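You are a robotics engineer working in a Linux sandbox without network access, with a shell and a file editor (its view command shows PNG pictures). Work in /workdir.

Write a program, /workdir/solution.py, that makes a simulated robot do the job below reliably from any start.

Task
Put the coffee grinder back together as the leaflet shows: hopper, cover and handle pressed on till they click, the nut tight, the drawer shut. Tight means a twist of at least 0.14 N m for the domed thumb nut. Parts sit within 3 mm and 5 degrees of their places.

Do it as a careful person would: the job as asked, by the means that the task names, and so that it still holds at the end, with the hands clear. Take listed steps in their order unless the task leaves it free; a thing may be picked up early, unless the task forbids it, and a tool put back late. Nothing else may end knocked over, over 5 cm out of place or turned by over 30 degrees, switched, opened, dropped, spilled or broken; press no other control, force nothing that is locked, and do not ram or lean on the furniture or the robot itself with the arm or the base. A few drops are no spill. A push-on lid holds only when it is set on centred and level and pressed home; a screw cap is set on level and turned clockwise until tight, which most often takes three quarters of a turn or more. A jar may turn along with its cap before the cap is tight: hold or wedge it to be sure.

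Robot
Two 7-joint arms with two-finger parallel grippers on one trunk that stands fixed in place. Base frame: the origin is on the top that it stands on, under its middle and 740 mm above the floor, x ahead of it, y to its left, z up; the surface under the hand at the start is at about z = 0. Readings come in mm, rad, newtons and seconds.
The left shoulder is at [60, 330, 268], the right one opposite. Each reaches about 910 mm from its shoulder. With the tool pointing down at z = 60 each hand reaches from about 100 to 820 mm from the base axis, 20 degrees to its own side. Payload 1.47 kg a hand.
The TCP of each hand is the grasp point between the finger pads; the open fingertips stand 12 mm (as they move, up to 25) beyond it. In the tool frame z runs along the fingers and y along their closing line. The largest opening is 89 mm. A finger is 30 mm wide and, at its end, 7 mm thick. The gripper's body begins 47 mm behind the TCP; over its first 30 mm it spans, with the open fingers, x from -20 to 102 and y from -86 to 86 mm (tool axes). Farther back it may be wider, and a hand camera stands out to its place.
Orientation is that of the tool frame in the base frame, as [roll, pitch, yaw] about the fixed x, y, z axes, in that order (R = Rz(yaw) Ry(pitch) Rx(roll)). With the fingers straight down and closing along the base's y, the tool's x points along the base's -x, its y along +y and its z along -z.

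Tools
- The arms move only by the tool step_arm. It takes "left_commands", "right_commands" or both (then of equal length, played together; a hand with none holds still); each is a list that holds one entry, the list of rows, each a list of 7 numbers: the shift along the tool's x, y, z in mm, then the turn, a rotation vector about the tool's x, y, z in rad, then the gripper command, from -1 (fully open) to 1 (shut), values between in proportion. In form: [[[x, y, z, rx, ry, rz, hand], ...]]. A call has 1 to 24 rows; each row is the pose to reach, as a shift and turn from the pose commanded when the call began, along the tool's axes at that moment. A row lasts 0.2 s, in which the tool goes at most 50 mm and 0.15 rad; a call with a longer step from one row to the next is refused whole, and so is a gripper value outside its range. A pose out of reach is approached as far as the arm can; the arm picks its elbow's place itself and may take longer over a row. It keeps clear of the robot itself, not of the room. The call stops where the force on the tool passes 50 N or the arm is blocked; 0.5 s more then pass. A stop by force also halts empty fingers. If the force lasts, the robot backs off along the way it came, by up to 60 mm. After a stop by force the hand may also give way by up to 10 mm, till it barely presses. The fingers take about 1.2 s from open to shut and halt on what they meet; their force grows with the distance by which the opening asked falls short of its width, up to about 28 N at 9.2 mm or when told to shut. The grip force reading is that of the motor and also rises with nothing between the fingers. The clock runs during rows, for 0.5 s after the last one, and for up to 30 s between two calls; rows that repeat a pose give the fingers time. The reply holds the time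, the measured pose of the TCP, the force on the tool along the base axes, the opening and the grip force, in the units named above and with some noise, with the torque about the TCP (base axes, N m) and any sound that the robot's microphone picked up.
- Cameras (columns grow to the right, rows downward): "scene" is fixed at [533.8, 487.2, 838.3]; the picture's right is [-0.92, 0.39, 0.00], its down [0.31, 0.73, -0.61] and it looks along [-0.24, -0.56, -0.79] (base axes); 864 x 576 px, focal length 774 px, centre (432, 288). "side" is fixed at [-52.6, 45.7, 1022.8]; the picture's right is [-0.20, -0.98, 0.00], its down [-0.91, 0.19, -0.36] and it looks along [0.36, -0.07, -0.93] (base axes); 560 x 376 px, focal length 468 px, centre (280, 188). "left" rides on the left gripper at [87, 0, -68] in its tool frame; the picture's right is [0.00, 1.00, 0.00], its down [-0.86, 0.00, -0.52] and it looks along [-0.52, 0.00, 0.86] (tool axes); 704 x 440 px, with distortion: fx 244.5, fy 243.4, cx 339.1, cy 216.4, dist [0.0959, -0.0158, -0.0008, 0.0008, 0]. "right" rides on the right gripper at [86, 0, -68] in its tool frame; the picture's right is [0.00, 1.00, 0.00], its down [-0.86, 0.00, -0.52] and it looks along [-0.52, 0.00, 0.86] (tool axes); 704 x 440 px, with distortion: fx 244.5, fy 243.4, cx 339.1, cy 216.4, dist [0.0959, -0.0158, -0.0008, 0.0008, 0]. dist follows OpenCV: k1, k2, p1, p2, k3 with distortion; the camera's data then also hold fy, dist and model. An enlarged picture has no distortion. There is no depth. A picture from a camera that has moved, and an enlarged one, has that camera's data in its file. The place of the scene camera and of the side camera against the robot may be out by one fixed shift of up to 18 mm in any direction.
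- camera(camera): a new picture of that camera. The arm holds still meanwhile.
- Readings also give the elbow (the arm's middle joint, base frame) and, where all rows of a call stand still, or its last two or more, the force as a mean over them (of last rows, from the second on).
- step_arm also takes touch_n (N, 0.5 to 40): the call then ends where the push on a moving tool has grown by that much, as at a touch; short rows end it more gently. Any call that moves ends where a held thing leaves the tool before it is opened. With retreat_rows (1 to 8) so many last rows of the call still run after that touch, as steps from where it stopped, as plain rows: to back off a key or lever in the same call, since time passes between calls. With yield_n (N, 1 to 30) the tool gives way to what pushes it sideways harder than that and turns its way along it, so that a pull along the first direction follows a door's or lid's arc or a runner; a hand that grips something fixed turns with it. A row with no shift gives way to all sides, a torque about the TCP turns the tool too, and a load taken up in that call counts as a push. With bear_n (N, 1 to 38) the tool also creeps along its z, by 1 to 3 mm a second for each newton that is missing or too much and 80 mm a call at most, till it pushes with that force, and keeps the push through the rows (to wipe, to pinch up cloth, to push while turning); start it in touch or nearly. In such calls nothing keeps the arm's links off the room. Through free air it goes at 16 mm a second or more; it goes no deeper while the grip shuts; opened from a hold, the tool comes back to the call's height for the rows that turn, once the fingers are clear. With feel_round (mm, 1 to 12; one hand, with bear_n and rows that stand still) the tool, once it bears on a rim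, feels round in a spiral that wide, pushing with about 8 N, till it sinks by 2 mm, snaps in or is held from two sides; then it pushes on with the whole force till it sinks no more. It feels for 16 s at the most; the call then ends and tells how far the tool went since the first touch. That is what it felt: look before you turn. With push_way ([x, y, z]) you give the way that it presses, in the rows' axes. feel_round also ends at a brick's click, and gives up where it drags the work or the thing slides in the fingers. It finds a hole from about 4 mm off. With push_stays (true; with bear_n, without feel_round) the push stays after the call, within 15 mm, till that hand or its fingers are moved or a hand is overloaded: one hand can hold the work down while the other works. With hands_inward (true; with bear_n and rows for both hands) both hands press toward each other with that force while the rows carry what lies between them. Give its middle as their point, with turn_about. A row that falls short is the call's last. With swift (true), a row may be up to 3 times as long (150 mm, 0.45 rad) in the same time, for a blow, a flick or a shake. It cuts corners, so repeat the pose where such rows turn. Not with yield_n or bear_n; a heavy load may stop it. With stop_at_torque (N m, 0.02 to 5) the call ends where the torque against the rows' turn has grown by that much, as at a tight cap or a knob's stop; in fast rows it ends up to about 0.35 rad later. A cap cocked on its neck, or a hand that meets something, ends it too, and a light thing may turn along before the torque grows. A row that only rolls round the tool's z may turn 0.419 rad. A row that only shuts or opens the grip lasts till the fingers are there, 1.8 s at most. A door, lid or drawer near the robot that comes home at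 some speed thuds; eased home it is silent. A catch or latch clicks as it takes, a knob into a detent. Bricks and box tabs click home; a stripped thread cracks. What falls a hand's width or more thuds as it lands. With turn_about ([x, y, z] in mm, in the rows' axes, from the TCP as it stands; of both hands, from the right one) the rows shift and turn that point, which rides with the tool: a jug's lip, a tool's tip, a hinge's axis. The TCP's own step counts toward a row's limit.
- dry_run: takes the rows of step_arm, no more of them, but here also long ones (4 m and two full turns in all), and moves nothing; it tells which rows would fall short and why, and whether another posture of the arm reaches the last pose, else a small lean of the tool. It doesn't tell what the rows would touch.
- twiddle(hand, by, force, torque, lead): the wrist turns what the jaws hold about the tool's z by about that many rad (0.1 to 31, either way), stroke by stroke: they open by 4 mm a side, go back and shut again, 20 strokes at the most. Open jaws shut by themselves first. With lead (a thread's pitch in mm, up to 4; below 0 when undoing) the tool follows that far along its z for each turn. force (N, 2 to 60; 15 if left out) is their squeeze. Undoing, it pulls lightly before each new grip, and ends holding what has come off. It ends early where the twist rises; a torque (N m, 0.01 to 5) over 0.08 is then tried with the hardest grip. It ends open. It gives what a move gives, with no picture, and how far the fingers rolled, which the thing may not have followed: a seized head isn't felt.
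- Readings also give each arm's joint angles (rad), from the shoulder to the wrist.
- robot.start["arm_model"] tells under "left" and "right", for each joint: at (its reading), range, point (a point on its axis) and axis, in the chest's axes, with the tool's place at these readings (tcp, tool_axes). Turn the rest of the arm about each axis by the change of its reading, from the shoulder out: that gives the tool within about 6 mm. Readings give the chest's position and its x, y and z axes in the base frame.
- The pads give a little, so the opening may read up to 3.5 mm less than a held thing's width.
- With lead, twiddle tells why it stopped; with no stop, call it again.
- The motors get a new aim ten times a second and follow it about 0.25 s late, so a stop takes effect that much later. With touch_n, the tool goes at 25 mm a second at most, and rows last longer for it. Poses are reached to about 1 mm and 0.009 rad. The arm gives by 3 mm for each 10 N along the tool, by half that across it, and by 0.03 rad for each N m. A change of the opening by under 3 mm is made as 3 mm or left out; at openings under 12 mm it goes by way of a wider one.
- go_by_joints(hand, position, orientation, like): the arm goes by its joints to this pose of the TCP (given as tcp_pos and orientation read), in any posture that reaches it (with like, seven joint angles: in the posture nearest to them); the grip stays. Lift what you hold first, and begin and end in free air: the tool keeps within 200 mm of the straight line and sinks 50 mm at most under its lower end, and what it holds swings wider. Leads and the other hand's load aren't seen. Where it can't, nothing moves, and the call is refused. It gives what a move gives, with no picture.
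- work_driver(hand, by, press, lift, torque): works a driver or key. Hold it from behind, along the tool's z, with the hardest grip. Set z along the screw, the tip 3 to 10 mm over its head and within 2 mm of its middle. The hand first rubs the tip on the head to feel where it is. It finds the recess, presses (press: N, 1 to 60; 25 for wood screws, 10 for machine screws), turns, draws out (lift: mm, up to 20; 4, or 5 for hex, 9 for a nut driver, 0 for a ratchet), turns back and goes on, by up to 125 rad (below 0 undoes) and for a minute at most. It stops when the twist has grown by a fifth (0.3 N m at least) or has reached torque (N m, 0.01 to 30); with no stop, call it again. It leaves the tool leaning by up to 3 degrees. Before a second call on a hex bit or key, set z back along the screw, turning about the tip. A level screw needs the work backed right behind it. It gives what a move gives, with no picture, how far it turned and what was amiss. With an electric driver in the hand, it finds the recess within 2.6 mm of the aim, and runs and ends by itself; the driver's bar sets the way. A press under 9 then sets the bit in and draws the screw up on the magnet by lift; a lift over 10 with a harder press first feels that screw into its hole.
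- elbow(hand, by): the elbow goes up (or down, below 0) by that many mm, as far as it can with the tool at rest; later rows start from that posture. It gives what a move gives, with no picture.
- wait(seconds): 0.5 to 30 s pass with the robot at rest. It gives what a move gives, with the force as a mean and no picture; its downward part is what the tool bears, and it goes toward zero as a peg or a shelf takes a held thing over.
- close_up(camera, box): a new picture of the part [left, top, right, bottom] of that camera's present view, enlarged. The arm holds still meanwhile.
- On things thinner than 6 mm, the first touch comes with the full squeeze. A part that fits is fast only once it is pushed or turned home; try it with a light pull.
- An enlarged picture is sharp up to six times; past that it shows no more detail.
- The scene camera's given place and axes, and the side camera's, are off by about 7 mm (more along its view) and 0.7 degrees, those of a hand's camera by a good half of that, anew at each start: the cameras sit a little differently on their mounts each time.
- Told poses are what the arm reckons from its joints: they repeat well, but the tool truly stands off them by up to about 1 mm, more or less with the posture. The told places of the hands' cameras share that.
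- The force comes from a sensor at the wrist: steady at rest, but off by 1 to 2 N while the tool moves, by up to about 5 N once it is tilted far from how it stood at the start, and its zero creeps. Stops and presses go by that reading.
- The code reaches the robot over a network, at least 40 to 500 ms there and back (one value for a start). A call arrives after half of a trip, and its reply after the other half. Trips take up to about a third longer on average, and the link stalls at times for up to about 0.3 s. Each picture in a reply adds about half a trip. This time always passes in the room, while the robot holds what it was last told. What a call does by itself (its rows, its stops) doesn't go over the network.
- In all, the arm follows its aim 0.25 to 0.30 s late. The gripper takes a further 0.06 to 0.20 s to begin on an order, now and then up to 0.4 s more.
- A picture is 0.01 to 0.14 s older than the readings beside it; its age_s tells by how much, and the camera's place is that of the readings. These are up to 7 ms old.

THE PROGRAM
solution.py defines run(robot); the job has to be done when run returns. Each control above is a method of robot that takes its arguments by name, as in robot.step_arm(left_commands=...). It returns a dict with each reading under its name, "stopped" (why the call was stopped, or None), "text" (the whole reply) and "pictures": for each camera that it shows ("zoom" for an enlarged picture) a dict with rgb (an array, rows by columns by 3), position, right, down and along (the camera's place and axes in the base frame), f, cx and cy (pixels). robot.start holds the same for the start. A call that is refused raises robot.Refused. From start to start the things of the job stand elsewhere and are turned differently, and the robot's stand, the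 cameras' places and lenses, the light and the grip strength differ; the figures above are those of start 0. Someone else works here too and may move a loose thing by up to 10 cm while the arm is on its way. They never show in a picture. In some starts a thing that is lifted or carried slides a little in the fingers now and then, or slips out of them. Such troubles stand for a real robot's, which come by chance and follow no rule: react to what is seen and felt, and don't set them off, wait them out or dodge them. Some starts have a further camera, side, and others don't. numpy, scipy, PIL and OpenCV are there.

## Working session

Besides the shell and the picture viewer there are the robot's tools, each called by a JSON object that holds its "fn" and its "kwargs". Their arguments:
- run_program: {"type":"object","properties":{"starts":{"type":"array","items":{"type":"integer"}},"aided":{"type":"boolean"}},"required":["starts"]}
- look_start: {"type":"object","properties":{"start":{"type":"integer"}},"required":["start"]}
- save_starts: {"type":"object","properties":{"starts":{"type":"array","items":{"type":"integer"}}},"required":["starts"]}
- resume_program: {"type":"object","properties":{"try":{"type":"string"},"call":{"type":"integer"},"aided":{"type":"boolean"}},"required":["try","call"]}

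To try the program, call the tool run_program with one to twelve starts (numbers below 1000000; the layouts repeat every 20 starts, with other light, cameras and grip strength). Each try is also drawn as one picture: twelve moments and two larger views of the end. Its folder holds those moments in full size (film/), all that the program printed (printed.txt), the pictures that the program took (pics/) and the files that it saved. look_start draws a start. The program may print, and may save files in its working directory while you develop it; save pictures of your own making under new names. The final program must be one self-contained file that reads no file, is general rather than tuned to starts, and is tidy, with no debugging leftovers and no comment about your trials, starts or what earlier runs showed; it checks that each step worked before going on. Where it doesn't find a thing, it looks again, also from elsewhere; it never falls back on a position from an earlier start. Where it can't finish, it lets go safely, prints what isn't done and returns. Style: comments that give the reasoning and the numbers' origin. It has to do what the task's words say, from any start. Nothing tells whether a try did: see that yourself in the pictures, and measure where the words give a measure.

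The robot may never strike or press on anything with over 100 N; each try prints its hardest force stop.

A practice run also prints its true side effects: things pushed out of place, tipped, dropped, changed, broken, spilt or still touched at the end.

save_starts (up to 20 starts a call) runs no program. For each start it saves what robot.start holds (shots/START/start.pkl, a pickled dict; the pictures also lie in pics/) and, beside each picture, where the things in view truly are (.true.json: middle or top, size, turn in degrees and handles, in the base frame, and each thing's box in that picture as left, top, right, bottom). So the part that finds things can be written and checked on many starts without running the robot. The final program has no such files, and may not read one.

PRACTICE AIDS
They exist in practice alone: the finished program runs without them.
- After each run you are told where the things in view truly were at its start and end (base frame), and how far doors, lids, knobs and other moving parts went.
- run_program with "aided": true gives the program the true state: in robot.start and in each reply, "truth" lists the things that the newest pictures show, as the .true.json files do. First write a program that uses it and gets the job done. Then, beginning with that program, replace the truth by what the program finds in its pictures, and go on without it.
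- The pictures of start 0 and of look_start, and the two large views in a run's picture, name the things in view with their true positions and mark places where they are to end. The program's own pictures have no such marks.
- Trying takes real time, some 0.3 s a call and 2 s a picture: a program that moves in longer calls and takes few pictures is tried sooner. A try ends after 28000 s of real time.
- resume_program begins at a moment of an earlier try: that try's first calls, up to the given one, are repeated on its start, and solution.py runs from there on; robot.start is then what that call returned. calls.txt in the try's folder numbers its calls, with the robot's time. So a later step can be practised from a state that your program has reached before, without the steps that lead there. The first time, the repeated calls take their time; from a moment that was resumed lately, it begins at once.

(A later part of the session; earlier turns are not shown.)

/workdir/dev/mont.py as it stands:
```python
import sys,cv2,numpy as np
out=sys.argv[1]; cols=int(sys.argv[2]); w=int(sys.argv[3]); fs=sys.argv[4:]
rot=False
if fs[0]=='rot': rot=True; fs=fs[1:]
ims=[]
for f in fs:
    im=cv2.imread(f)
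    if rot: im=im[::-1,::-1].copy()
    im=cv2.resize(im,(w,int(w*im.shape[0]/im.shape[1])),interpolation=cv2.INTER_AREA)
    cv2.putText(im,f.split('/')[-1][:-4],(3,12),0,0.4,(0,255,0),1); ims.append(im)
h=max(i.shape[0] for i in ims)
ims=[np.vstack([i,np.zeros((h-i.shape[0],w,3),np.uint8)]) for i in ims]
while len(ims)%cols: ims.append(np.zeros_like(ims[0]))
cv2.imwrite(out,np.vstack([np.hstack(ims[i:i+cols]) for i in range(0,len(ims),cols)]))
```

```bash
cd /workdir; cat dev/p6_*.py
```

```text
# ============================================================================
# Finding, picking up and setting down. The left arm has the room for all of it;
# the right one is hemmed in by the side wall and only holds the crank.
# ============================================================================

YAWS = wrap(np.arange(24) * math.pi / 12)
HOVER = 45.0
# A fit's support is 0.25 to 0.6 for a part seen close up, and under 0.15 for chance edges.
SURE = 0.2


class Handling:
    def __init__(self, robot):
        self.robot, self.room = robot, Room()
        self.hand, self.helper = Hand(robot, "left", self.room), Hand(robot, "right", self.room)
        self.hand.other, self.helper.other = self.helper, self.hand
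        self.things = self.room.things
        self.last_seen = {}
        self.held = None      # the name and grip of what was picked up
        self.bias = None      # how the single view from the hand misjudges its pose
        self.keep_free = []   # (shape, pose)s of spaces where nothing may be put down

    def pose(self, name):
        return self.things[name][1]

    def note(self, name, T):
        self.things[name] = PARTS[name].shape, T
        self.last_seen[name] = apply(T, PARTS[name].shape.middle)[:2]

    # ---- Finding

    def survey(self, centres):
        views = [view for centre in centres
                 for view in self.hand.look_round(np.r_[centre, 15], 150, 340, 3, steep=0.76)]
        return Survey(views, np.min(centres, 0) - 150, np.max(centres, 0) + 150)

    def cells(self, wide=False):
        """Middles of patches that cover the board and the bench round it, and a ring further out."""
        places = ([(-290, 110), (-290, -130), (-60, -330), (-170, 400), (-20, 370), (150, 290)] if wide else
                  [(20, 220), (-170, 220), (-170, 0), (20, 0), (20, -220), (-170, -220)])
        return self.room.bench[:2, 3] + places

    def fit_freely(self, name, T, views, reach, finest):
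        """The support and pose of a part fitted in all six directions; none inside another thing."""
        part, others = PARTS[name], self.room.others(name)
        x, y, z = T[:3, :3].T
        turns = [0.07 * x, 0.07 * y] + ([] if part.round else [0.05 * z])
        T, support = fit(part.shape, T, views, freedom_of(2.5 * np.eye(3), turns), reach, others, finest)
        return support, T

    def matches(self, survey, name, thorough):
        """(support, pose) for the places that look most like a part, the best first."""
        shape, others, found = PARTS[name].shape, self.room.others(name), []
        stances = list(survey.stances(self.room, PARTS[name], thorough))
        for _, T in survey.candidates(shape, stances, self.room.others(name, "fixtures"), 5):
            middle = apply(T, shape.middle)
            views = [view for view in survey.views if view.shows(middle + [5 * Z], others).all()]
            views.sort(key=lambda view: -view.pixels_per_mm(middle))
            if len(views) > 1:
                support, T = self.fit_freely(name, T, views[:5], 8, 3)
                # No part lies within another one, or in the ground.
                points = apply(T, shape.cloud[::5])
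                depths = np.min([other.distance(apply(inv(P), points)) for other, P in others]
                                + [points[:, 2] - self.room.ground(points)], 0)
                inner = [norm(apply(P, other.middle)[:2] - middle[:2]) < 0.5 * other.radius
                         for other, P in self.room.others(name, "fixtures")]
                if np.mean(depths < -3) < 0.15 and not any(inner):
                    found.append((support, T))
        return sorted(found, key=lambda f: -f[0])

    def take_stock(self, names):
        """Finds these parts roughly, so that the arm can keep clear of them."""
        survey = self.survey(self.cells())
        for name in names:
            self.things.pop(name, None)
        for name in names:
            found = self.matches(survey, name, False)
            if not found or found[0][0] < SURE:
                found += self.matches(survey, name, True)
            if found and max(support for support, _ in found) > 0.11:
                self.note(name, max(found, key=lambda f: f[0])[1])

    def look_closely(self, name, T):
        """Measures a part that should be about at this pose. Tells whether it is there."""
        shape = PARTS[name].shape
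        middle, half = apply(T, shape.middle), shape.radius + 22
        self.things[name] = shape, T
        views = self.hand.look_round(middle, half, 165 + shape.radius, 3, 0.5, self.room.others(name))
        del self.things[name]
        support, T = self.fit_freely(name, T, views, 9, 1.5)
        if support < 1.5 * SURE and middle[2] < 70:
            for _, other in self.matches(Survey(views, middle[:2] - 36, middle[:2] + 36), name, True)[:2]:
                support, T = max((support, T), self.fit_freely(name, other, views, 3, 1.5), key=lambda f: f[0])
        if support < SURE:
            return False
        self.note(name, self.levelled(name, T, views, support))
        return True

    def levelled(self, name, T, views, support):
        """A part that stands nearly level on the ground or on a rest (6 or 8 mm high) does so exactly."""
        part = PARTS[name]
        level = about(apply(T, part.shape.middle), swing(T[:3, 2], Z)) @ T
        gaps = self.room.ground(T[:3, 3]) + np.array([0, 6, 8]) - level[2, 3]
        gap = gaps[np.abs(gaps).argmin()]
        if tilt_of(T) * part.shape.radius < 2 and abs(gap) < 1.5:
            freedom = freedom_of([X, Y, 0.05 * Z], [] if part.round else [0.01 * Z])
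            level, level_support = fit(part.shape, shift(gap * Z) @ level, views, freedom, 1.5, self.room.others(name))
            if level_support > 0.8 * support:
                return level
        return T

    def locate(self, name):
        """Looks where the part should be, then round there, then all over the bench."""
        if name in self.things and self.look_closely(name, self.pose(name)):
            return
        near = [[self.last_seen[name]]] if name in self.last_seen else []
        for centres in near + [self.cells(), self.cells(wide=True)]:
            for support, T in self.matches(self.survey(centres), name, True)[:2]:
                if support > 0.1 and self.look_closely(name, T):
                    return
        raise Trouble(f"the {name} can't be found")

    # ---- Picking up

    def grips(self, name):
        """The grips that the hand can take on a part as it lies, from above, the best first."""
        hand, (shape, T) = self.hand, self.things[name]
        obstacles, itself = hand.obstacles(name), Obstacles(self.room, [(shape, T)])
        down, found = -T[2, :3], []
        for pinch in PARTS[name].pinches:
            sides = apply(T, pinch.point + np.outer((1, -1), pinch.closing) * (pinch.width / 2 + 8))
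            height = apply(T, pinch.point)[2] - self.room.ground(sides).max()
            for lean in pinch.leans:
                if pinch.axes(lean)[:3, 2] @ down < 0.5:
                    continue
                grip = Grip(pinch, lean, down, height)
                tool = T @ grip.pose
                if grip.cost > 20 or self.room.to_ground(hand_points(tool, grip.width)) < 0.3:
                    continue
                strain = hand.strain(tool, grip.gap, obstacles)
                if strain == math.inf:
                    grip.gap = min(grip.width + 8, WIDEST)
                    strain = hand.strain(tool, grip.gap, obstacles) + 1
                if (strain < math.inf and itself.to_things(tool, fingers(grip.width)[2:] + PALM) > 0.5
                        and all(itself.to_things(shift(h * Z) @ tool, fingers(grip.gap)) > 0.5 for h in (0, 8, 18))
                        and all(hand.strain(shift(h * Z) @ tool, grip.gap, obstacles) < math.inf
                                for h in (20, HOVER))):
                    grip.cost += strain
                    found.append(grip)
        return sorted(found, key=lambda grip: grip.cost)

    def go_over(self, tool, gap, height=HOVER):
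        if gap < self.hand.gap:
            self.hand.set_gap(gap)
        self.hand.travel(shift(height * Z) @ tool)
        if self.hand.asked_gap != gap:
            self.hand.set_gap(gap)

    def pick(self, name, grip):
        hand, (shape, T) = self.hand, self.things[name]
        self.go_over(T @ grip.pose, grip.gap)
        # Someone may have moved it while the arm was on its way.
        view = hand.look(apply(T, shape.middle), shape.radius + 8)
        freedom = freedom_of([1.5 * X, 1.5 * Y], [] if PARTS[name].round else [0.02 * Z])
        seen, support = fit(shape, T, [view], freedom, 5, self.room.others(name))
        if support < 0.6 * SURE or norm(apply(seen, shape.middle) - apply(T, shape.middle)) > 3.5:
            raise Trouble(f"the {name} is no longer where it was")
        tool = between(T, seen, 0.6) @ grip.pose
        hand.settle(shift(HOVER * Z) @ tool)
        if hand.line(tool, 5, touch=6):
            raise Trouble(f"the fingers met something beside the {name}")
        hand.settle(tool)
        hand.set_gap(0)
        if not grip.width - 4.5 < hand.gap < grip.width + 3.5:
            raise Trouble(f"the fingers missed the {name}")
        del self.things[name]
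        self.held, hand.load = (name, grip), (shape, inv(grip.pose))
        self.bias = grip.pose @ self.seen_in_hand()[0]
        self.rise()

    def seen_in_hand(self):
        """One view can't tell how far off a part is, so the fit allows only what a slip would do:
        a slide along the part's height, and a turn between the pads."""
        hand, (shape, held) = self.hand, self.hand.load
        T = hand.T @ held
        middle, up, closing = apply(T, shape.middle), T[:3, 2], hand.T[:3, 1]
        lever, sideways = middle - apply(hand.T, 15 * Z), np.cross(closing, up)
        turns = np.array([np.r_[np.cross(w, lever), w, np.zeros(6)] for w in (0.07 * closing, 0.015 * sideways)]).T
        freedom = np.hstack([freedom_of([2.5 * up, 0.3 * closing, 0.15 * sideways]), turns])
        T, support = fit(shape, T, [hand.look(middle, shape.radius + 6)], freedom, 8, self.room.others())
        return inv(hand.T) @ T, support

    def check_load(self):
        """Compares the part in the hand with how it looked there before it was lifted."""
        hand, (shape, held), (name, grip) = self.hand, self.hand.load, self.held
        seen, support = self.seen_in_hand()
        if hand.gap < grip.width - 5 or (support < 0.04 and grip.width < 6):
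            hand.load = None
            raise Trouble(f"the {name} is no longer in the fingers")
        seen = seen @ inv(self.bias)
        if support > 0.5 * SURE and norm(apply(seen, shape.cloud) - apply(held, shape.cloud)).max() > 0.8:
            hand.load = shape, seen

    def rise(self):
        """Straight up, till the hand and its load are clear of what they were close to."""
        hand, obstacles, top = self.hand, self.hand.obstacles(), self.hand.T
        for height in (20, HOVER, 60, 80, 110, 140):
            T = shift(height * Z) @ hand.T
            q = hand.chain.solve(T, hand.q)
            if q is None:
                break
            top = T
            if height >= HOVER and hand.clearance(obstacles, q)[0] > 12:
                break
        hand.line(top, 12)

    def fetch(self, name, goal_for):
        """Picks a part up with a grip for which goal_for gives a goal, and returns that. Where there
        is none, the part is first set down in a handier place and stance."""
        for _ in range(4):
            grips = self.grips(name)
            for grip in grips:
                goal = goal_for(grip)
                if goal is not None:
                    self.pick(name, grip)
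                    return goal
            self.move_aside(name, grips)
        raise Trouble(f"there is no good grip on the {name}")

    # ---- Setting down

    def free_goal(self, name, grips):
        """A grip and a pose to go with it: in a free place, in the part's handiest stance."""
        hand, part = self.hand, PARTS[name]
        obstacles = hand.obstacles(name)
        taken = Obstacles(self.room, self.room.others(name) + self.keep_free)
        places = np.array([(x, y, 0.0) for x in range(-260, 90, 20) for y in range(-200, 300, 20)])
        # The middle of the board's left half is where the arm has most freedom.
        from_best = norm(places - (-110, 120, 0))
        places = apply(self.room.bench, places)
        places[:, 2] = self.room.ground(places)
        level = np.ptp(self.room.ground(places[:, None] + circle(12) * (0.8 * part.shape.radius + 8)), axis=1) == 0
        room = np.minimum(taken.tree.query(places + 10 * Z)[0] - part.shape.radius, 45)
        places = places[level][np.argsort((0.06 * from_best - room)[level])[:40:4]]
        for rest, grip in itertools.product(part.rests, grips):
            side = np.cross(Z, grip.pose[:3, 1])
            downs = [rest[2] * Z + s * rest[0] * side for s in (1, -1)] if part.round else [rest]
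            down = max(downs, key=lambda d: d @ grip.pose[:3, 2])
            if down @ grip.pose[:3, 2] < 0.5:
                continue
            stance = turn(swing(down, -Z)) @ shift(-part.shape.middle)
            stance = shift(-apply(stance, part.shape.cloud)[:, 2].min() * Z) @ stance
            if hand_points(stance @ grip.pose, grip.width)[:, 2].min() < 0.3:
                continue
            for place in places:
                found = []
                for yaw in YAWS[::2]:
                    goal = shift(place) @ turn(yaw * Z) @ stance
                    if taken.to_load(apply(goal, part.shape.cloud[::3])) > 10:
                        cost = 0 if part.round else 0.5 * abs(wrap(yaw - yaw_of(part.home)))
                        found.append((cost + self.strain_along(goal @ grip.pose, grip, (0, HOVER), obstacles), goal))
                cost, goal = min(found + [(math.inf, None)], key=lambda f: f[0])
                if cost < math.inf:
                    return grip, goal
        raise Trouble(f"there is no way to move the {name} to a free place")

    def strain_along(self, tool, grip, heights, obstacles):
        """The cost of setting a part down from these heights and letting go of it."""
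        cost = 0
        for height in heights:
            cost += self.hand.strain(shift(height * Z) @ tool, min(grip.width + 12, WIDEST), obstacles, 0.3)
            if cost == math.inf:
                break
        return cost

    def move_aside(self, name, grips):
        grip, goal = self.free_goal(name, grips)
        self.pick(name, grip)
        self.put_down(goal)
        self.locate(name)

    def put_down(self, goal):
        hand = self.hand
        hand.travel(shift(HOVER * Z) @ goal @ inv(hand.load[1]))
        self.check_load()
        tool = goal @ inv(hand.load[1])
        hand.line(shift(20 * Z) @ tool, 12)
        if not hand.line(shift(5 * Z) @ tool, 4, touch=4):
            hand.line(shift(-5 * Z) @ tool, 1, touch=3)
        self.release()

    def release(self):
        hand, (name, grip) = self.hand, self.held
        self.note(name, hand.T @ hand.load[1])
        self.held = hand.load = None
        hand.set_gap(grip.width + 12)
        self.rise()

    def feed(self, start, end, play, seat=1.8):
        """Moves the held part gently from one pose to the other, and on till it rests, which it has
        to do within seat mm of the end. Where it catches earlier it gives way to a sideways push,
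        or else tries places round about, play mm apart."""
        hand = self.hand
        way = end[:3, 3] - start[:3, 3]
        length, way = norm(way), way / norm(way)
        # The pads centre the part along their closing line, so it is more likely off across that.
        across = np.cross(hand.T[:3, 1], way)
        across /= norm(across)
        pattern = [play * (a * across + b * np.cross(way, across)) for a, b in (
            (1, 0), (-1, 0), (0, 1), (0, -1), (2, 0), (-2, 0), (1, 1), (-1, -1), (1, -1), (-1, 1), (3, 0), (-3, 0),
            (0, 2), (0, -2))]

        def tool(depth, offset):
            return shift(offset + depth * way) @ start @ inv(hand.load[1])

        hand.settle(tool(0, 0))
        zero, offset, ledge = hand.resting_force(), np.zeros(3), -math.inf
        for _ in range(30):
            touched = hand.line(tool(length + 3, offset), 0.9, touch=2.5)
            depth = ((hand.T @ hand.load[1])[:3, 3] - start[:3, 3]) @ way
            if depth > length - seat or not touched:
                return
            push = hand.resting_force() - zero
            if norm(push) < 1:
                continue
            hand.line(shift(-2.5 * way) @ hand.T)
            sideways = push - (push @ way) * way
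            if norm(sideways) > max(1.5, -0.7 * push @ way):
                offset = offset + 0.6 * play * sideways / norm(sideways)
            else:
                if depth > ledge + 2.5:
                    ledge, tries = depth, [offset + step for step in pattern]
                if not tries:
                    break
                offset = tries.pop(0)
            hand.settle(tool(depth - 2, offset), 3)
        hand.line(tool(-8, offset), 8)
        raise Trouble(f"the {self.held[0]} does not go in")

    def recover(self):
        """Leaves the hand empty and in free air, and what it held on the bench."""
        hand = self.hand
        if self.held and hand.load:
            self.rise()
            self.put_down(self.free_goal(self.held[0], [self.held[1]])[1])
            return
        if self.held:
            self.last_seen[self.held[0]] = hand.T[:2, 3]
            self.held = None
        if hand.asked_gap == 0:
            hand.set_gap(hand.gap + 14)
        self.rise()
```

```bash
cd /workdir; cat dev/p7_*.py
```

```text
# ============================================================================
# The job, in the leaflet's order
# ============================================================================

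class Job(Handling):
    # The space that the drawer and the fingers round it pass through, from the housing.
    RUNWAY = Shape([Box((-195, -64), (-66, 66), (0, 50))], step=6)

    def __init__(self, robot):
        super().__init__(robot)
        self.clicked = set()
        self.holding_crank = False

    def home(self, name):
        return self.pose("housing") @ PARTS[name].home

    def in_place(self, name):
        """Hopper, cover and nut stand a little proud till they are pressed or turned home, and the
        loose crank sags. What is threaded on the spindle shares its play."""
        off = inv(self.home(name)) @ self.pose(name)
        proud = {"hopper": 1.5, "cover": 1.5, "nut": 5.5, "handle": 6}.get(name, 0)
        return (norm(off[:2, 3]) < (8 if name == "handle" else 3.5) and -2 < off[2, 3] < 2 + proud
                and tilt_of(off) < (0.14 if PARTS[name].shape.radius < 25 or name == "crank" else 0.06))

    # ---- Getting ready

    def park_helper(self):
        """High up beside its shoulder. An arm that is beyond the side wall is in no one's way."""
        if self.helper.T[1, 3] > -480:
            self.helper.line(shift(280, -280, 600) @ DOWN, 40)

    def find_housing(self):
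        for centre in np.array([(380, -70), (380, 110), (300, -190)]):
            views = self.hand.look_round(np.r_[centre, 50], 220, 430, 3, steep=0.76)
            survey = Survey(views, centre - 200, centre + 200)
            stances = [(turn(yaw * Z)[:3, :3], np.full(len(survey.xy), BOARD_TOP)) for yaw in (-0.1, 0, 0.1)]
            for _, T in survey.candidates(HOUSING, stances, [], 2):
                T, support = fit(HOUSING, T, views, freedom_of([5 * X, 5 * Y, 4 * Z], [0.03 * Z]), 14, finest=3)
                if support > 0.1:
                    T[2, 3] = BOARD_TOP
                    self.set_bench(T)
                    self.things["spindle"] = SPINDLE, self.room.bench @ shift(55, -125, 0) @ CRANK_WAY
                    return
        raise Trouble("the housing can't be found")

    def set_bench(self, T):
        self.room.bench = shift(T[:3, 3])
        self.things.update(housing=(HOUSING, T), fixtures=(FIXTURES, self.room.bench))

    def calibrate(self):
        """Views of the housing from all sides show its pose and how the camera sits on its mount."""
        T = self.pose("housing")
        views = self.hand.look_round(apply(T, HOUSING.middle), 90, 240, 6, steep=0.5)
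        for reach in (14, 8, 4, 3, 1.5, 1.5, 1.5):
            k = reach / 14
            freedom = freedom_of([3 * k * X, 3 * k * Y], [0.02 * k * Z], (4 * k + 0.5, 0.01 * k + 0.003))
            T, support = fit(HOUSING, T, views, freedom, reach)
        if support < 0.12:
            self.hand.mount.true = self.hand.mount.told
            raise Trouble("the housing is not seen clearly")
        self.set_bench(T)
        self.note("spindle", self.room.bench @ shift(55, -125, 0) @ CRANK_WAY)

    def get_ready(self):
        self.park_helper()
        self.find_housing()
        self.calibrate()
        self.take_stock([name for name in PARTS if name != "spindle"])

    def see_housing(self):
        """It has 1.5 mm of play between its battens."""
        T = self.pose("housing")
        views = self.hand.look_round(apply(T, 70 * Z), 85, 220, 3, steep=0.5)
        T, support = fit(HOUSING, T, views, freedom_of([2 * X, 2 * Y], [0.015 * Z]), 6, self.room.others("housing"))
        if support > 0.1:
            self.set_bench(T)

    def see_spindle(self):
        """It leans about its foot, and its square may have turned."""
        others = self.room.others("spindle")
        start = self.pose("housing") @ shift(0, 0, 53) @ turn(yaw_of(self.pose("spindle")) * Z)
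        views = self.hand.look_round(apply(start, 130 * Z), 35, 170, 3, steep=0.5)
        leans = np.array([np.r_[np.cross(w, SPINDLE.middle), w, np.zeros(6)] for w in (X, Y)]).T
        rest = freedom_of([0.3 * X, 0.3 * Y, 0.7 * Z], [0.06 * Z])
        T, _ = fit(SPINDLE, start, views, np.hstack([0.035 * leans, rest]), 12, others)
        T, support = max((fit(SPINDLE, T @ turn(yaw * Z), views, np.hstack([0.003 * leans, rest]), 1.5, others)
                          for yaw in np.arange(-3, 3) * math.pi / 12), key=lambda f: f[1])
        if support < 0.6 * SURE:
            raise Trouble("the spindle is not seen")
        self.note("spindle", T)

    # ---- The drawer

    def fit_drawer(self):
        self.keep_free = [(self.RUNWAY, self.room.bench)]
        self.locate("drawer")
        if not self.drawer_entered():
            self.clear_runway()
            self.enter_drawer()
            self.locate("drawer")
            if not self.drawer_entered():
                raise Trouble("the drawer is not in its opening")
        self.shut_drawer()
        self.keep_free = []

    def drawer_entered(self):
        off = inv(self.home("drawer")) @ self.pose("drawer")
        return off[0, 3] > -80 and norm(off[1:3, 3]) < 8 and norm(rotvec(off)) < 0.15

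    def clear_runway(self):
        def in_the_way(name):
            points = apply(inv(self.room.bench) @ self.pose(name), PARTS[name].shape.cloud)
            return self.RUNWAY.distance(points[points[:, 2] > 5]).min(initial=1) < 0

        for name in sorted(PARTS, key=lambda name: -PARTS[name].shape.cloud[:, 2].max()):
            if name != "drawer" and name in self.things and in_the_way(name):
                self.locate(name)
                if in_the_way(name):
                    self.move_aside(name, self.grips(name))

    def enter_drawer(self):
        """The fingers leave room to push the drawer 37 mm in; it is held midway up its opening."""
        hand, obstacles = self.hand, self.hand.obstacles("drawer")
        start, end = (self.home("drawer") @ shift(x, 0, -0.7) for x in (-105, -56))

        def goal_for(grip):
            strain = sum(self.strain_along(T @ grip.pose, grip, (0, HOVER), obstacles) for T in (start, end))
            return end if grip.lean < 0.65 and strain < math.inf else None

        self.fetch("drawer", goal_for)
        hand.travel(shift(-4, 0, 30) @ start @ inv(hand.load[1]))
        self.check_load()
        if hand.line(shift(-4, 0, 0) @ start @ inv(hand.load[1]), 5, touch=5):
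            raise Trouble("something lies before the housing")
        self.feed(start, shift(-3, 0, 0) @ end, 1.0, seat=6)
        self.release()

    def shut_drawer(self):
        """The fingers' corners push on the front panel, on both sides of its knob."""
        hand, housing = self.hand, self.pose("housing")

        def tool(x):
            return housing @ shift(x - 58, 0, 28) @ DOWN @ turn(-0.25 * Y) @ shift(15, 0, -tip_z(30))

        out = (inv(self.home("drawer")) @ self.pose("drawer"))[0, 3]
        self.go_over(tool(out - 10), 30)
        if hand.line(tool(out - 10), 5, touch=6):
            raise Trouble("the fingers met something before the drawer")
        for force in (5, 9):
            hand.line(tool(-7), 4, touch=force)
            hand.line(tool(5), 1.2, touch=force)
            if (inv(tool(0)) @ hand.T)[0, 3] < 1:
                break
        hand.line(shift(-14 * X) @ hand.T, 7)
        self.note("drawer", self.home("drawer"))
        self.rise()
        self.see_housing()
        self.locate("drawer")
        if norm((inv(self.home("drawer")) @ self.pose("drawer"))[:2, 3]) > 2:
            raise Trouble("the drawer is not shut")

    # ---- The parts that go in from above

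    def lower_in(self, name, top, seat, play, yaws=YAWS, yaw_cost=0.0, most_lean=0.65, short=1.8):
        """Sets a part in. It begins just over the point top, and its underside ends at the pose seat."""
        hand, obstacles = self.hand, self.hand.obstacles(name)
        rise = top[2] - seat[2, 3]

        def goal_for(grip):
            if grip.lean < most_lean:
                costs = [yaw_cost * abs(yaw) + self.strain_along(seat @ turn(yaw * Z) @ grip.pose, grip,
                                                                 (0, rise + 22, rise / 2), obstacles) for yaw in yaws]
                if min(costs) < math.inf:
                    return seat @ turn(yaws[np.argmin(costs)] * Z)
            return None

        end = self.fetch(name, goal_for)
        start = shift(top + 4 * Z - end[:3, 3]) @ end
        hand.travel(shift(18 * Z) @ start @ inv(hand.load[1]))
        self.check_load()
        self.feed(start, end, play, short)
        return end

    def confirm(self, name):
        self.release()
        self.locate(name)
        if not self.in_place(name):
            raise Trouble(f"the {name} does not sit in its place")

    def still_loose(self, name):
        self.locate(name)
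        return not self.in_place(name)

    def on_axis(self, height):
        return apply(self.pose("housing"), height * Z)

    def on_spindle(self, height):
        """The level pose on the leaning spindle at this height over the housing's foot."""
        T = self.pose("spindle")
        return shift(*apply(T, (height - 53) * Z)[:2], self.on_axis(height)[2]) @ turn(yaw_of(T) * Z)

    def spindle_tip(self):
        return self.on_spindle(53 + SPINDLE_TIP)[:3, 3]

    def fit_ring(self):
        if self.still_loose("ring"):
            self.lower_in("ring", self.on_axis(95), self.home("ring"), 1.5)
            self.confirm("ring")

    def fit_spindle(self):
        """It keeps the turn that it has in its holder, which suits the crank's direction."""
        if self.still_loose("spindle"):
            self.lower_in("spindle", self.on_axis(105), self.home("spindle"), 1.2, yaw_cost=3, most_lean=1.05)
            self.confirm("spindle")

    def fit_hopper(self):
        if self.still_loose("hopper"):
            self.lower_in("hopper", self.on_axis(53 + SPINDLE_TIP), self.home("hopper") @ shift(0, 0, 1.3), 1.5,
                          most_lean=0.85)
            self.confirm("hopper")
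        # It clicks only under a centred push, and the spindle stands in its middle: so the hand lies
        # level, with a finger on each side of the rim.
        rim = self.home("hopper") @ shift(0, 0, 44.4)
        self.press("hopper", 82, [rim @ turn(yaw * Z) @ DOWN @ turn((math.pi / 2 - 0.025) * Y)
                                  @ shift(15, 0, 6 - tip_z(82)) for yaw in YAWS], 2.5)

    def fit_cover(self):
        """It is threaded on the spindle wherever that leans, and brings it upright on the way down."""
        if self.still_loose("cover"):
            self.see_spindle()
            self.lower_in("cover", self.spindle_tip(), self.home("cover") @ shift(0, 0, 1.2), 0.9)
            self.confirm("cover")
        self.see_spindle()
        knob = self.on_spindle(131 + 1.2 + 37)
        self.press("cover", 14, [knob @ turn(yaw * Z) @ DOWN @ shift(0, 0, -tip_z(14)) for yaw in YAWS], 1.5)

    def thread_on(self, name):
        if self.still_loose(name):
            self.see_spindle()
            self.lower_in(name, self.spindle_tip(), self.on_spindle(PARTS[name].home[2, 3]), 0.9)
            self.confirm(name)

    def fit_crank(self):
        """It goes on as the square stands, and is then turned, with the spindle, to its direction."""
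        if self.still_loose("crank"):
            self.see_spindle()
            seat = self.on_spindle(PARTS["crank"].home[2, 3])
            off = wrap(4 * yaw_of(inv(seat) @ self.home("crank"))) / 4
            seat = shift(seat[:3, 3]) @ turn((yaw_of(self.home("crank")) - off) * Z)
            self.lower_in("crank", self.spindle_tip(), seat, 0.7, yaws=[0])
            tool = shift(0.8 * Z) @ self.hand.T
            self.hand.play([about(seat[:3, 3], share * off * Z) @ tool for share in np.linspace(0, 1, 12)])
            self.confirm("crank")

    def press(self, name, gap, tools, step):
        """Pushes straight down from the best of these touching poses till the part clicks. The hand
        gives way sideways, and stays under 38 N: the task puts push fits at up to about 35."""
        if name in self.clicked:
            return
        hand, obstacles = self.hand, self.hand.obstacles(name)
        tool = min(tools, key=lambda T: sum(hand.strain(shift(h * Z) @ T, gap, obstacles) for h in (-2, 15, HOVER)))
        self.go_over(tool, gap)
        hand.settle(shift(5 * Z) @ tool)
        zero, moved, hand.sounds = hand.resting_force(), np.zeros(3), []
        hand.line(shift(-8 * Z) @ tool, 1.2, touch=3)
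        push = hand.resting_force() - zero
        while not any("snap" in sound or "click" in sound for sound in hand.sounds):
            if push[2] > 37 or moved[2] < -25:
                break
            move = np.r_[np.clip(push[:2] / 4, -0.6, 0.6), -min(step, max(0.6, (38 - push[2]) / 5))]
            hand.line(shift(move) @ hand.T, rest=2)
            moved, push = moved + move, hand.force - zero
        else:
            self.clicked.add(name)
        hand.line(shift(4 * Z - moved) @ hand.T, 6)
        self.rise()
        self.locate(name)
        if name not in self.clicked or not self.in_place(name):
            self.clicked.discard(name)
            raise Trouble(f"the {name} has not clicked home")

    # ---- The nut and the handle

    def fit_nut(self):
        if self.still_loose("nut"):
            self.see_spindle()
            self.lower_in("nut", self.spindle_tip(), self.on_spindle(199), 0.8)
            self.confirm("nut")
        self.hold_crank()
        self.tighten()
        self.free_crank()
        self.locate("nut")
        if (inv(self.home("nut")) @ self.pose("nut"))[2, 3] > 2:
            raise Trouble("the nut is not down on the crank")

    def hold_crank(self):
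        """The spindle would turn along with the nut, so the right hand straddles the crank's end,
        loosely, so that the nut can draw the crank level. It leans far back to stay under the left
        hand's camera, and a little aside to keep its wrist off the wall."""
        helper, hub = self.helper, self.on_spindle(180.2)[:3, 3]
        self.locate("crank")
        self.hand.travel(shift(hub + (-40, 170, 110)) @ DOWN)
        straddle = (shift(75, 3, 2) @ turn((math.pi - 0.45) * Z) @ DOWN @ turn(-1.0 * Y) @ shift(0, 0, -tip_z(21)))
        yaws = np.linspace(yaw_of(self.pose("crank")), yaw_of(self.home("crank")), 8)
        tools = [shift(hub) @ turn(yaw * Z) @ straddle for yaw in yaws]
        if helper.gap > 60:
            helper.set_gap(50)
        helper.travel(shift(HOVER * Z) @ tools[0])
        self.holding_crank = True
        if helper.line(tools[0], 4, touch=4):
            raise Trouble("the right hand met the crank")
        helper.settle(tools[0])
        helper.set_gap(21)
        helper.play(tools)
        self.note("crank", shift(hub) @ turn(yaws[-1] * Z))

    def free_crank(self):
        if self.holding_crank:
            self.helper.set_gap(50)
            self.helper.line(shift(HOVER * Z) @ self.helper.T, 12)
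            self.holding_crank = False
            self.helper.travel(shift(280, -280, 600) @ DOWN)

    def tighten(self):
        """Some six turns of 0.8 mm. The nut is tried at 0.2 N m, well over the 0.14 that are asked.
        The strokes begin with the camera on the side away from the right hand."""
        hand, nut = self.hand, self.on_spindle((inv(self.pose("housing")) @ self.pose("nut"))[2, 3])
        tool = shift(nut[:3, 3] + 2.5 * Z) @ turn(-math.pi / 2 * Z) @ DOWN @ shift(0, 0, -tip_z(21.6))
        tool = next((T for T in (tool @ turn(0.2 * i * Z) for i in range(8)) if hand.chain.solve(T) is not None), tool)
        self.go_over(tool, 34)
        if hand.line(tool, 4, touch=5):
            raise Trouble("the fingers met the nut")
        for _ in range(6):
            hand.settle(shift(*tool[:2, 3] - hand.T[:2, 3], 0) @ hand.T)
            reply = self.robot.twiddle(hand="left", by=20, force=15, torque=0.2, lead=0.8)
            why = hand.stopped(reply)
            if why:
                break
            hand.asked_gap = 34
            hand.line(shift(*tool[:2, 3], hand.T[2, 3]) @ shift(-tool[:3, 3]) @ tool)
        hand.set_gap(40)
        self.rise()
        if not why:
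            raise Trouble("the nut does not get tight")

    def fit_handle(self):
        if self.still_loose("handle"):
            self.locate("crank")
            pin = self.pose("crank") @ shift(CRANK_PIN, 0, 7)
            self.lower_in("handle", apply(pin, 17 * Z), shift(pin[:3, 3]), 0.8, short=6)
            self.confirm("handle")
        top = shift(apply(self.pose("handle"), 34.3 * Z))
        self.press("handle", 0, [top @ turn(yaw * Z) @ DOWN @ shift(0, 0, -tip_z(0)) for yaw in YAWS], 1.5)

    # ---- The whole

    def attempt(self, step):
        """Tries a step till it works. A step begins by looking, so it goes on from how things are."""
        for _ in range(6):
            try:
                step()
                return True
            except (Trouble, self.robot.Refused) as trouble:
                print("Trying again:", trouble)
            self.make_safe()
        return False

    def make_safe(self):
        for action in (self.recover, self.recover, self.free_crank):
            try:
                action()
            except (Trouble, self.robot.Refused) as trouble:
                print("While making safe:", trouble)

    def steps(self):
        return [("finding the grinder", self.get_ready), ("drawer", self.fit_drawer), ("burr ring", self.fit_ring),
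                ("spindle", self.fit_spindle), ("hopper", self.fit_hopper), ("cover", self.fit_cover),
                ("collar", lambda: self.thread_on("collar")), ("washer", lambda: self.thread_on("washer")),
                ("crank", self.fit_crank), ("nut", self.fit_nut), ("handle", self.fit_handle)]


def run(robot):
    job = Job(robot)
    steps = job.steps()
    for i, (name, step) in enumerate(steps):
        if not job.attempt(step):
            print("Not done:", ", ".join(name for name, _ in steps[i:]))
            return
        print("Done:", name)
```

```bash
cd /workdir; cat dev/dtail.py; cat dev/sh.sh; cat dev/dv.py; ls runs/034_start0 | head -50
```

```text
# ---- dev only
import pickle, time, os, sys, traceback
np.set_printoptions(suppress=True,precision=2,linewidth=200)
def desc(T): return f"{T[:3,3].round(1)} y{math.degrees(yaw_of(T)):.1f} t{math.degrees(tilt_of(T)):.1f}"
BYNAME={n:p.shape for n,p in PARTS.items()}; BYNAME.update(fixtures=FIXTURES,housing=HOUSING,runway=Job.RUNWAY)
NAME={id(s):n for n,s in BYNAME.items()}
TRUE={'grounds drawer':'drawer','burr ring':'ring','burr spindle':'spindle','knurled collar':'collar','fibre washer':'washer','grinder crank':'crank','bean hopper':'hopper','hopper cover':'cover','domed thumb nut':'nut','crank handle':'handle','grinder housing':'housing'}
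def packed(v): return dict(scale=v.scale,jpg=cv2.imencode('.jpg',v.rgb,[1,97])[1],focal=v.focal,centre=v.centre,tool=v.tool,gap=2*(v.fingers[0].lo[1]+2),told=v.mount.told,true=v.mount.true)
def draw(view,items,w=520,gamma=0.75):
    im=np.ascontiguousarray(view.rgb[:,:,::-1]); im=(255*(im/255.)**gamma).astype(np.uint8)
    k=w/im.shape[1]; im=cv2.resize(im,None,fx=k,fy=k,interpolation=cv2.INTER_AREA)
    for n,(shape,T) in enumerate(items):
        P,_=shape.edges(apply(inv(T),view.camera[:3,3])); P=apply(T,P); P=P[view.shows(P)]
        for u in (view.project(P)+0.5)*k-0.5: cv2.circle(im,(int(u[0]*8),int(u[1]*8)),7,[(0,255,0),(255,0,255),(255,255,0)][n%3],-1,cv2.LINE_AA,3)
    return im
G=dict(n=0,t=0,truth={},t0=time.time(),job=None,views=[],show=0)
def log(*a): print(f"[{G['n']} {G['t']:.0f}s]",*a,flush=True)
class Proxy:
    def __init__(s,robot,start): s._r=robot; s.start=start; s.Refused=robot.Refused
    def __getattr__(s,k):
        f=getattr(s._r,k)
        def g(**kw):
            try: r=f(**kw)
            except s.Refused as e: log('REFUSED',k,str(e)[:200]); raise
            G['n']+=1; G['t']=r.get('time',G['t'])
            for t in r.get('truth') or []:
                if t['name'] in TRUE: G['truth'][TRUE[t['name']]]=(G['n'],t)
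            if r.get('heard'): log('HEARD',r['heard'])
            if r.get('stopped') and 'as much as was asked' not in r['stopped']: log('STOP',k,r['stopped'][:160])
            if k=='twiddle': log('twiddle',r.get('fingers rolled'),r.get('strokes'),r['left_tcp_pos'],r['left_ft_force'],r['left_torque'],r['left_finger_gap'],r['left_joint angles'][6],'R',r['right_ft_force'],r['text'].split('strokes')[-1][:300])
            return r
        return g
def tr(name):
    if name in G['truth'] and G['truth'][name][0]>G['n']-12:
        t=G['truth'][name][1]; return f"TRUE {t['centre']} y{t.get('yaw')} t{t.get('tilt',0)}"
    return ''
_fit=fit
def fit(shape,T,views,freedom,reach,others=(),finest=1.5):
    T2,s=_fit(shape,T,views,freedom,reach,others,finest); who=sys._getframe(1).f_code.co_name
    if who=='fit_freely': who=sys._getframe(2).f_code.co_name
    if who not in('matches','<genexpr>'):
        n=NAME[id(shape)]; d=apply(T2,shape.middle)-apply(T,shape.middle)
        log(' fit',who,n,f'{s:.2f}',apply(T2,shape.middle).round(1),f'y{math.degrees(yaw_of(T2)):.1f} t{math.degrees(tilt_of(T2)):.1f}','moved',d.round(1),f'{math.degrees(norm(rotvec(inv(T)@T2))):.1f}deg',tr(n))
        if views and (who!='calibrate' or reach==14) and who!='levelled':
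            G['show']+=1; cv2.imwrite(f"show_{G['n']:04d}_{G['show']:03d}_{n}.jpg",np.hstack([draw(v,[(shape,T2)]) for v in views[:3]]))
            pickle.dump(dict(views=[packed(v) for v in views],name=n,T=T,T2=T2,freedom=freedom,reach=reach,others=[(NAME[id(s)],P) for s,P in others],bench=G['job'].room.bench),open(f"show_{G['n']:04d}_{G['show']:03d}_{n}.pkl",'wb'))
    return T2,s
def hook(cls,name,before=None,after=None):
    f=getattr(cls,name)
    def g(self,*a,**k):
        if before: before(self,*a,**k)
        r=f(self,*a,**k)
        if after: after(self,r,*a,**k)
        return r
    setattr(cls,name,g)
hook(Handling,'matches',after=lambda s,r,sv,n,th: log(' matches',n,th,[(round(float(a),2),apply(T,PARTS[n].shape.middle).round().tolist(),round(math.degrees(tilt_of(T)))) for a,T in r[:3]]))
hook(Handling,'survey',after=lambda s,r,c: pickle.dump(dict(views=[packed(v) for v in r.views],centres=c,others={n:P for n,(_,P) in s.things.items()},bench=s.room.bench),open(f"survey_{G['n']:04d}.pkl",'wb')))
hook(Handling,'pick',before=lambda s,n,g: log('pick',n,f'lean {g.lean:.2f} cost {g.cost:.1f} gap {g.gap:.0f} w {g.width}',g.pose[:3,3]),after=lambda s,r,n,g: log(' gap',s.hand.gap))
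hook(Handling,'put_down',before=lambda s,g: log('put_down',desc(g)))
hook(Handling,'check_load',after=lambda s,r: log(' load',desc(s.held[1].pose@s.hand.load[1]),s.hand.gap,tr(s.held[0])))
hook(Handling,'feed',after=lambda s,r,a,b,*x,**k: log(' fed',s.held[0],((s.hand.T@s.hand.load[1])[:3,3]-b[:3,3]).round(1)))
hook(Hand,'random_route',after=lambda s,r,*a: log(' random route',s.side,r and len(r)))
hook(Hand,'resting_force',after=lambda s,r: log('  force',s.T[:3,3].round(1),r))
hook(Hand,'line',after=lambda s,r,*a,**k: k.get('rest')==2 and log('  push',s.T[:3,3].round(1),s.force))
hook(Job,'calibrate',after=lambda s,r: log('mount',desc(inv(s.hand.mount.told)@s.hand.mount.true)))
hook(Job,'see_spindle',after=lambda s,r: log('spindle tip',s.spindle_tip()-s.on_axis(205.3),desc(s.pose('spindle')),tr('spindle')))
def save(job,tag):
    job.robot.wait(seconds=0.5); h=job.hand
    pickle.dump(dict(start=job.robot.start,call=G['n'],things={n:(NAME[id(s)],T) for n,(s,T) in job.things.items()},bench=job.room.bench,true=h.mount.true,asked=(h.asked_gap,job.helper.asked_gap),
        extra={k:v for k,v in job.__dict__.items() if k in('last_seen','clicked')}),open(f'ck_{tag}.pkl','wb'))
    log('CHECKPOINT',tag,f"real {time.time()-G['t0']:.0f} cpu {time.process_time():.0f}")
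def restore(robot,path):
    d=pickle.load(open('/workdir/runs/'+path,'rb')); G['n']=d['call']
    job=Job(Proxy(robot,d['start'])); h=job.hand; h.read(robot.start); job.helper.read(robot.start)
    job.things.update({n:(BYNAME[s],T) for n,(s,T) in d['things'].items()}); job.room.bench=d['bench']
    h.mount.true=d['true']; h.asked_gap,job.helper.asked_gap=d['asked']; job.__dict__.update(d['extra'])
    return job
def run(robot):
    job=G['job']=restore(robot,RESUME) if RESUME else Job(Proxy(robot,robot.start))
    first=int(RESUME.split('ck_')[1][:-4])+1 if RESUME else 0
    for i,(name,step) in enumerate(job.steps()):
        if first<=i<=LAST:
            log('=====',name)
            if not job.attempt(step): log('NOT DONE',name); return
            save(job,i)
    log('FINISHED')
#!/bin/bash
# montage of the show_ pictures of a run: sh.sh run cols width [glob]
cd /workdir; r=$(ls -d runs/$1* | head -1); rm -f v/a.png; python3 dev/mont.py v/a.png ${2:-3} ${3:-500} $r/show_${4:-}*.jpg
"""dev helpers"""
import pickle,sys,time,glob,json,os
for _f in ('p1_geometry','p2_parts','p3_vision','p4_motion','p4b_search'): exec(open(f'/workdir/dev/{_f}.py').read())
def draw(view,items,w=600,gamma=0.75):
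    im=np.ascontiguousarray(view.rgb[:,:,::-1]); im=(255*(im/255.)**gamma).astype(np.uint8)
    k=w/im.shape[1]; im=cv2.resize(im,None,fx=k,fy=k,interpolation=cv2.INTER_AREA)
    for n,(shape,T) in enumerate(items):
        P,_=shape.edges(apply(inv(T),view.camera[:3,3])); P=apply(T,P); P=P[view.shows(P,items[:n]+items[n+1:])]
        for u in (view.project(P)+0.5)*k-0.5: cv2.circle(im,(int(u[0]*8),int(u[1]*8)),7,[(0,255,0),(255,0,255),(255,255,0)][n%3],-1,cv2.LINE_AA,3)
    return im
def tile(ims,cols,out='/workdir/v/a.png'):
    h=max(i.shape[0] for i in ims); w=max(i.shape[1] for i in ims)
    ims=[cv2.copyMakeBorder(i,0,h-i.shape[0],0,w-i.shape[1],0) for i in ims]
    while len(ims)%cols: ims.append(np.zeros_like(ims[0]))
    cv2.imwrite(out,np.vstack([np.hstack(ims[i:i+cols]) for i in range(0,len(ims),cols)]))
def desc(T): return f"{T[:3,3].round(2)} yaw {math.degrees(yaw_of(T)):.2f} tilt {math.degrees(tilt_of(T)):.2f}"
def old(run):
    S=[d for d in pickle.load(open(f'/workdir/runs/{run}/pics.pkl','rb')) if d['hand']=='left' and 'dist' not in d]
    d=S[0]; tool=shift(d['tcp']); tool[:3,:3]=d['R']; m=Mount(inv(tool)@frame_of(d)); V={}
    for d in S: V.setdefault(d['tag'],[]).append(View(d,m,d['gap']))
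    return V,m
def unpack(d,m):
    v=View.__new__(View); v.rgb=d['rgb']; v.mount=m; v.focal=d['focal']; v.centre=d['centre']; v.size=np.array(v.rgb.shape[1::-1]); v.tool=d['tool']; v.slopes={}; v.scale=d.get('scale',1.5)
    v.fingers=[Box(*zip(b.lo-2,b.hi+2)) for b in fingers(min(d['gap'],89))+PALM[:1]]; return v
def load(run,f='pics.pkl'):
    D=pickle.load(open(f'/workdir/runs/{run}/{f}','rb')); d=next(iter(D.values()))[0]; m=Mount(d['told']); m.true=d['true']
    return {k:[unpack(d,m) for d in v] for k,v in D.items()},m
def dims(build,par,T,views,freedom,rounds=3,fixed=(),span=1.5,others=()):
    par=dict(par)
    for r in range(rounds):
        T,s=fit(build(**par),T,views,freedom,3 if r==0 else 1.5,others)
        for k in par:
            if k in fixed: continue
            xs=par[k]+np.linspace(-span,span,7)/2**r; sc=[]
            for x in xs:
                c=Contour(build(**{**par,k:x}),T,views,1.5,others); sc.append(c.support(0.35))
            sc=np.array(sc); w=np.exp((sc-sc.max())/(np.ptp(sc)*0.15+1e-6)); par[k]=round(float(w@xs/w.sum()),2)
        print(desc(T),round(s,3),par,flush=True)
    return par,T
calls.txt
ck_0.pkl
ck_1.pkl
film
film.png
pics
printed.txt
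show_0008_001_housing.jpg
show_0008_001_housing.pkl
show_0021_002_housing.jpg
show_0021_002_housing.pkl
show_0071_003_drawer.jpg
show_0071_003_drawer.pkl
show_0071_004_drawer.jpg
show_0071_004_drawer.pkl
show_0071_005_drawer.jpg
show_0071_005_drawer.pkl
show_0077_006_hopper.jpg
show_0077_006_hopper.pkl
show_0077_007_hopper.jpg
show_0077_007_hopper.pkl
show_0077_008_hopper.jpg
show_0077_008_hopper.pkl
show_0081_009_hopper.jpg
show_0081_009_hopper.pkl
show_0093_010_hopper.jpg
show_0093_010_hopper.pkl
show_0097_011_hopper.jpg
show_0097_011_hopper.pkl
show_0109_012_hopper.jpg
show_0109_012_hopper.pkl
show_0109_013_hopper.jpg
show_0109_013_hopper.pkl
show_0109_014_hopper.jpg
show_0109_014_hopper.pkl
show_0127_015_hopper.jpg
show_0127_015_hopper.pkl
show_0127_016_hopper.jpg
show_0127_016_hopper.pkl
show_0127_017_hopper.jpg
show_0127_017_hopper.pkl
show_0136_018_drawer.jpg
show_0136_018_drawer.pkl
show_0146_019_drawer.jpg
show_0146_019_drawer.pkl
show_0152_020_drawer.jpg
show_0152_020_drawer.pkl
show_0164_021_drawer.jpg
show_0164_021_drawer.pkl
show_0164_022_drawer.jpg
```

```bash
cd /workdir; ls runs/034_start0/show_*.jpg | xargs -n1 basename | tr '\n' ' '; python3 dev/mont.py v/a.png 1 1500 runs/034_start0/show_0071_003_drawer.jpg runs/034_start0/show_0177_025_drawer.jpg runs/034_start0/show_0185_028_drawer.jpg runs/034_start0/show_0289_0*4_drawer.jpg; cat dev/mont.py
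```

```text
show_0008_001_housing.jpg show_0021_002_housing.jpg show_0071_003_drawer.jpg show_0071_004_drawer.jpg show_0071_005_drawer.jpg show_0077_006_hopper.jpg show_0077_007_hopper.jpg show_0077_008_hopper.jpg show_0081_009_hopper.jpg show_0093_010_hopper.jpg show_0097_011_hopper.jpg show_0109_012_hopper.jpg show_0109_013_hopper.jpg show_0109_014_hopper.jpg show_0127_015_hopper.jpg show_0127_016_hopper.jpg show_0127_017_hopper.jpg show_0136_018_drawer.jpg show_0146_019_drawer.jpg show_0152_020_drawer.jpg show_0164_021_drawer.jpg show_0164_022_drawer.jpg show_0164_023_drawer.jpg show_0169_024_drawer.jpg show_0177_025_drawer.jpg show_0177_026_drawer.jpg show_0177_027_drawer.jpg show_0185_028_drawer.jpg show_0185_029_drawer.jpg show_0185_030_drawer.jpg show_0197_031_drawer.jpg show_0197_032_drawer.jpg show_0197_033_drawer.jpg show_0199_034_drawer.jpg show_0211_035_drawer.jpg show_0216_036_drawer.jpg show_0222_037_drawer.jpg show_0235_038_drawer.jpg show_0235_039_drawer.jpg show_0235_040_drawer.jpg show_0243_041_drawer.jpg show_0243_042_drawer.jpg show_0243_043_drawer.jpg show_0247_044_drawer.jpg show_0259_045_drawer.jpg show_0263_046_drawer.jpg show_0289_047_drawer.jpg show_0289_048_drawer.jpg show_0289_049_drawer.jpg show_0301_050_drawer.jpg show_0301_051_drawer.jpg show_0301_052_drawer.jpg show_0309_053_drawer.jpg show_0309_054_drawer.jpg show_0309_055_drawer.jpg show_0325_056_housing.jpg show_0331_057_drawer.jpg import sys,cv2,numpy as np
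out=sys.argv[1]; cols=int(sys.argv[2]); w=int(sys.argv[3]); fs=sys.argv[4:]
rot=False
if fs[0]=='rot': rot=True; fs=fs[1:]
ims=[]
for f in fs:
    im=cv2.imread(f)
    if rot: im=im[::-1,::-1].copy()
    im=cv2.resize(im,(w,int(w*im.shape[0]/im.shape[1])),interpolation=cv2.INTER_AREA)
    cv2.putText(im,f.split('/')[-1][:-4],(3,12),0,0.4,(0,255,0),1); ims.append(im)
h=max(i.shape[0] for i in ims)
ims=[np.vstack([i,np.zeros((h-i.shape[0],w,3),np.uint8)]) for i in ims]
while len(ims)%cols: ims.append(np.zeros_like(ims[0]))
cv2.imwrite(out,np.vstack([np.hstack(ims[i:i+cols]) for i in range(0,len(ims),cols)]))[ WARN:0@0.025] global loadsave.cpp:275 findDecoder imread_('runs/034_start0/show_0289_0*4_drawer.jpg'): can't open/read file: check file path/integrity
Traceback (most recent call last):
  File "/workdir/dev/mont.py", line 9, in <module>
    im=cv2.resize(im,(w,int(w*im.shape[0]/im.shape[1])),interpolation=cv2.INTER_AREA)
                              ^^^^^^^^
AttributeError: 'NoneType' object has no attribute 'shape'
```

```bash
cd /workdir; r=runs/034_start0; python3 dev/mont.py v/a.png 1 1500 $r/show_0071_003_drawer.jpg $r/show_0177_025_drawer.jpg $r/show_0185_028_drawer.jpg $r/show_0289_047_drawer.jpg
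```

```text
(no output)
```

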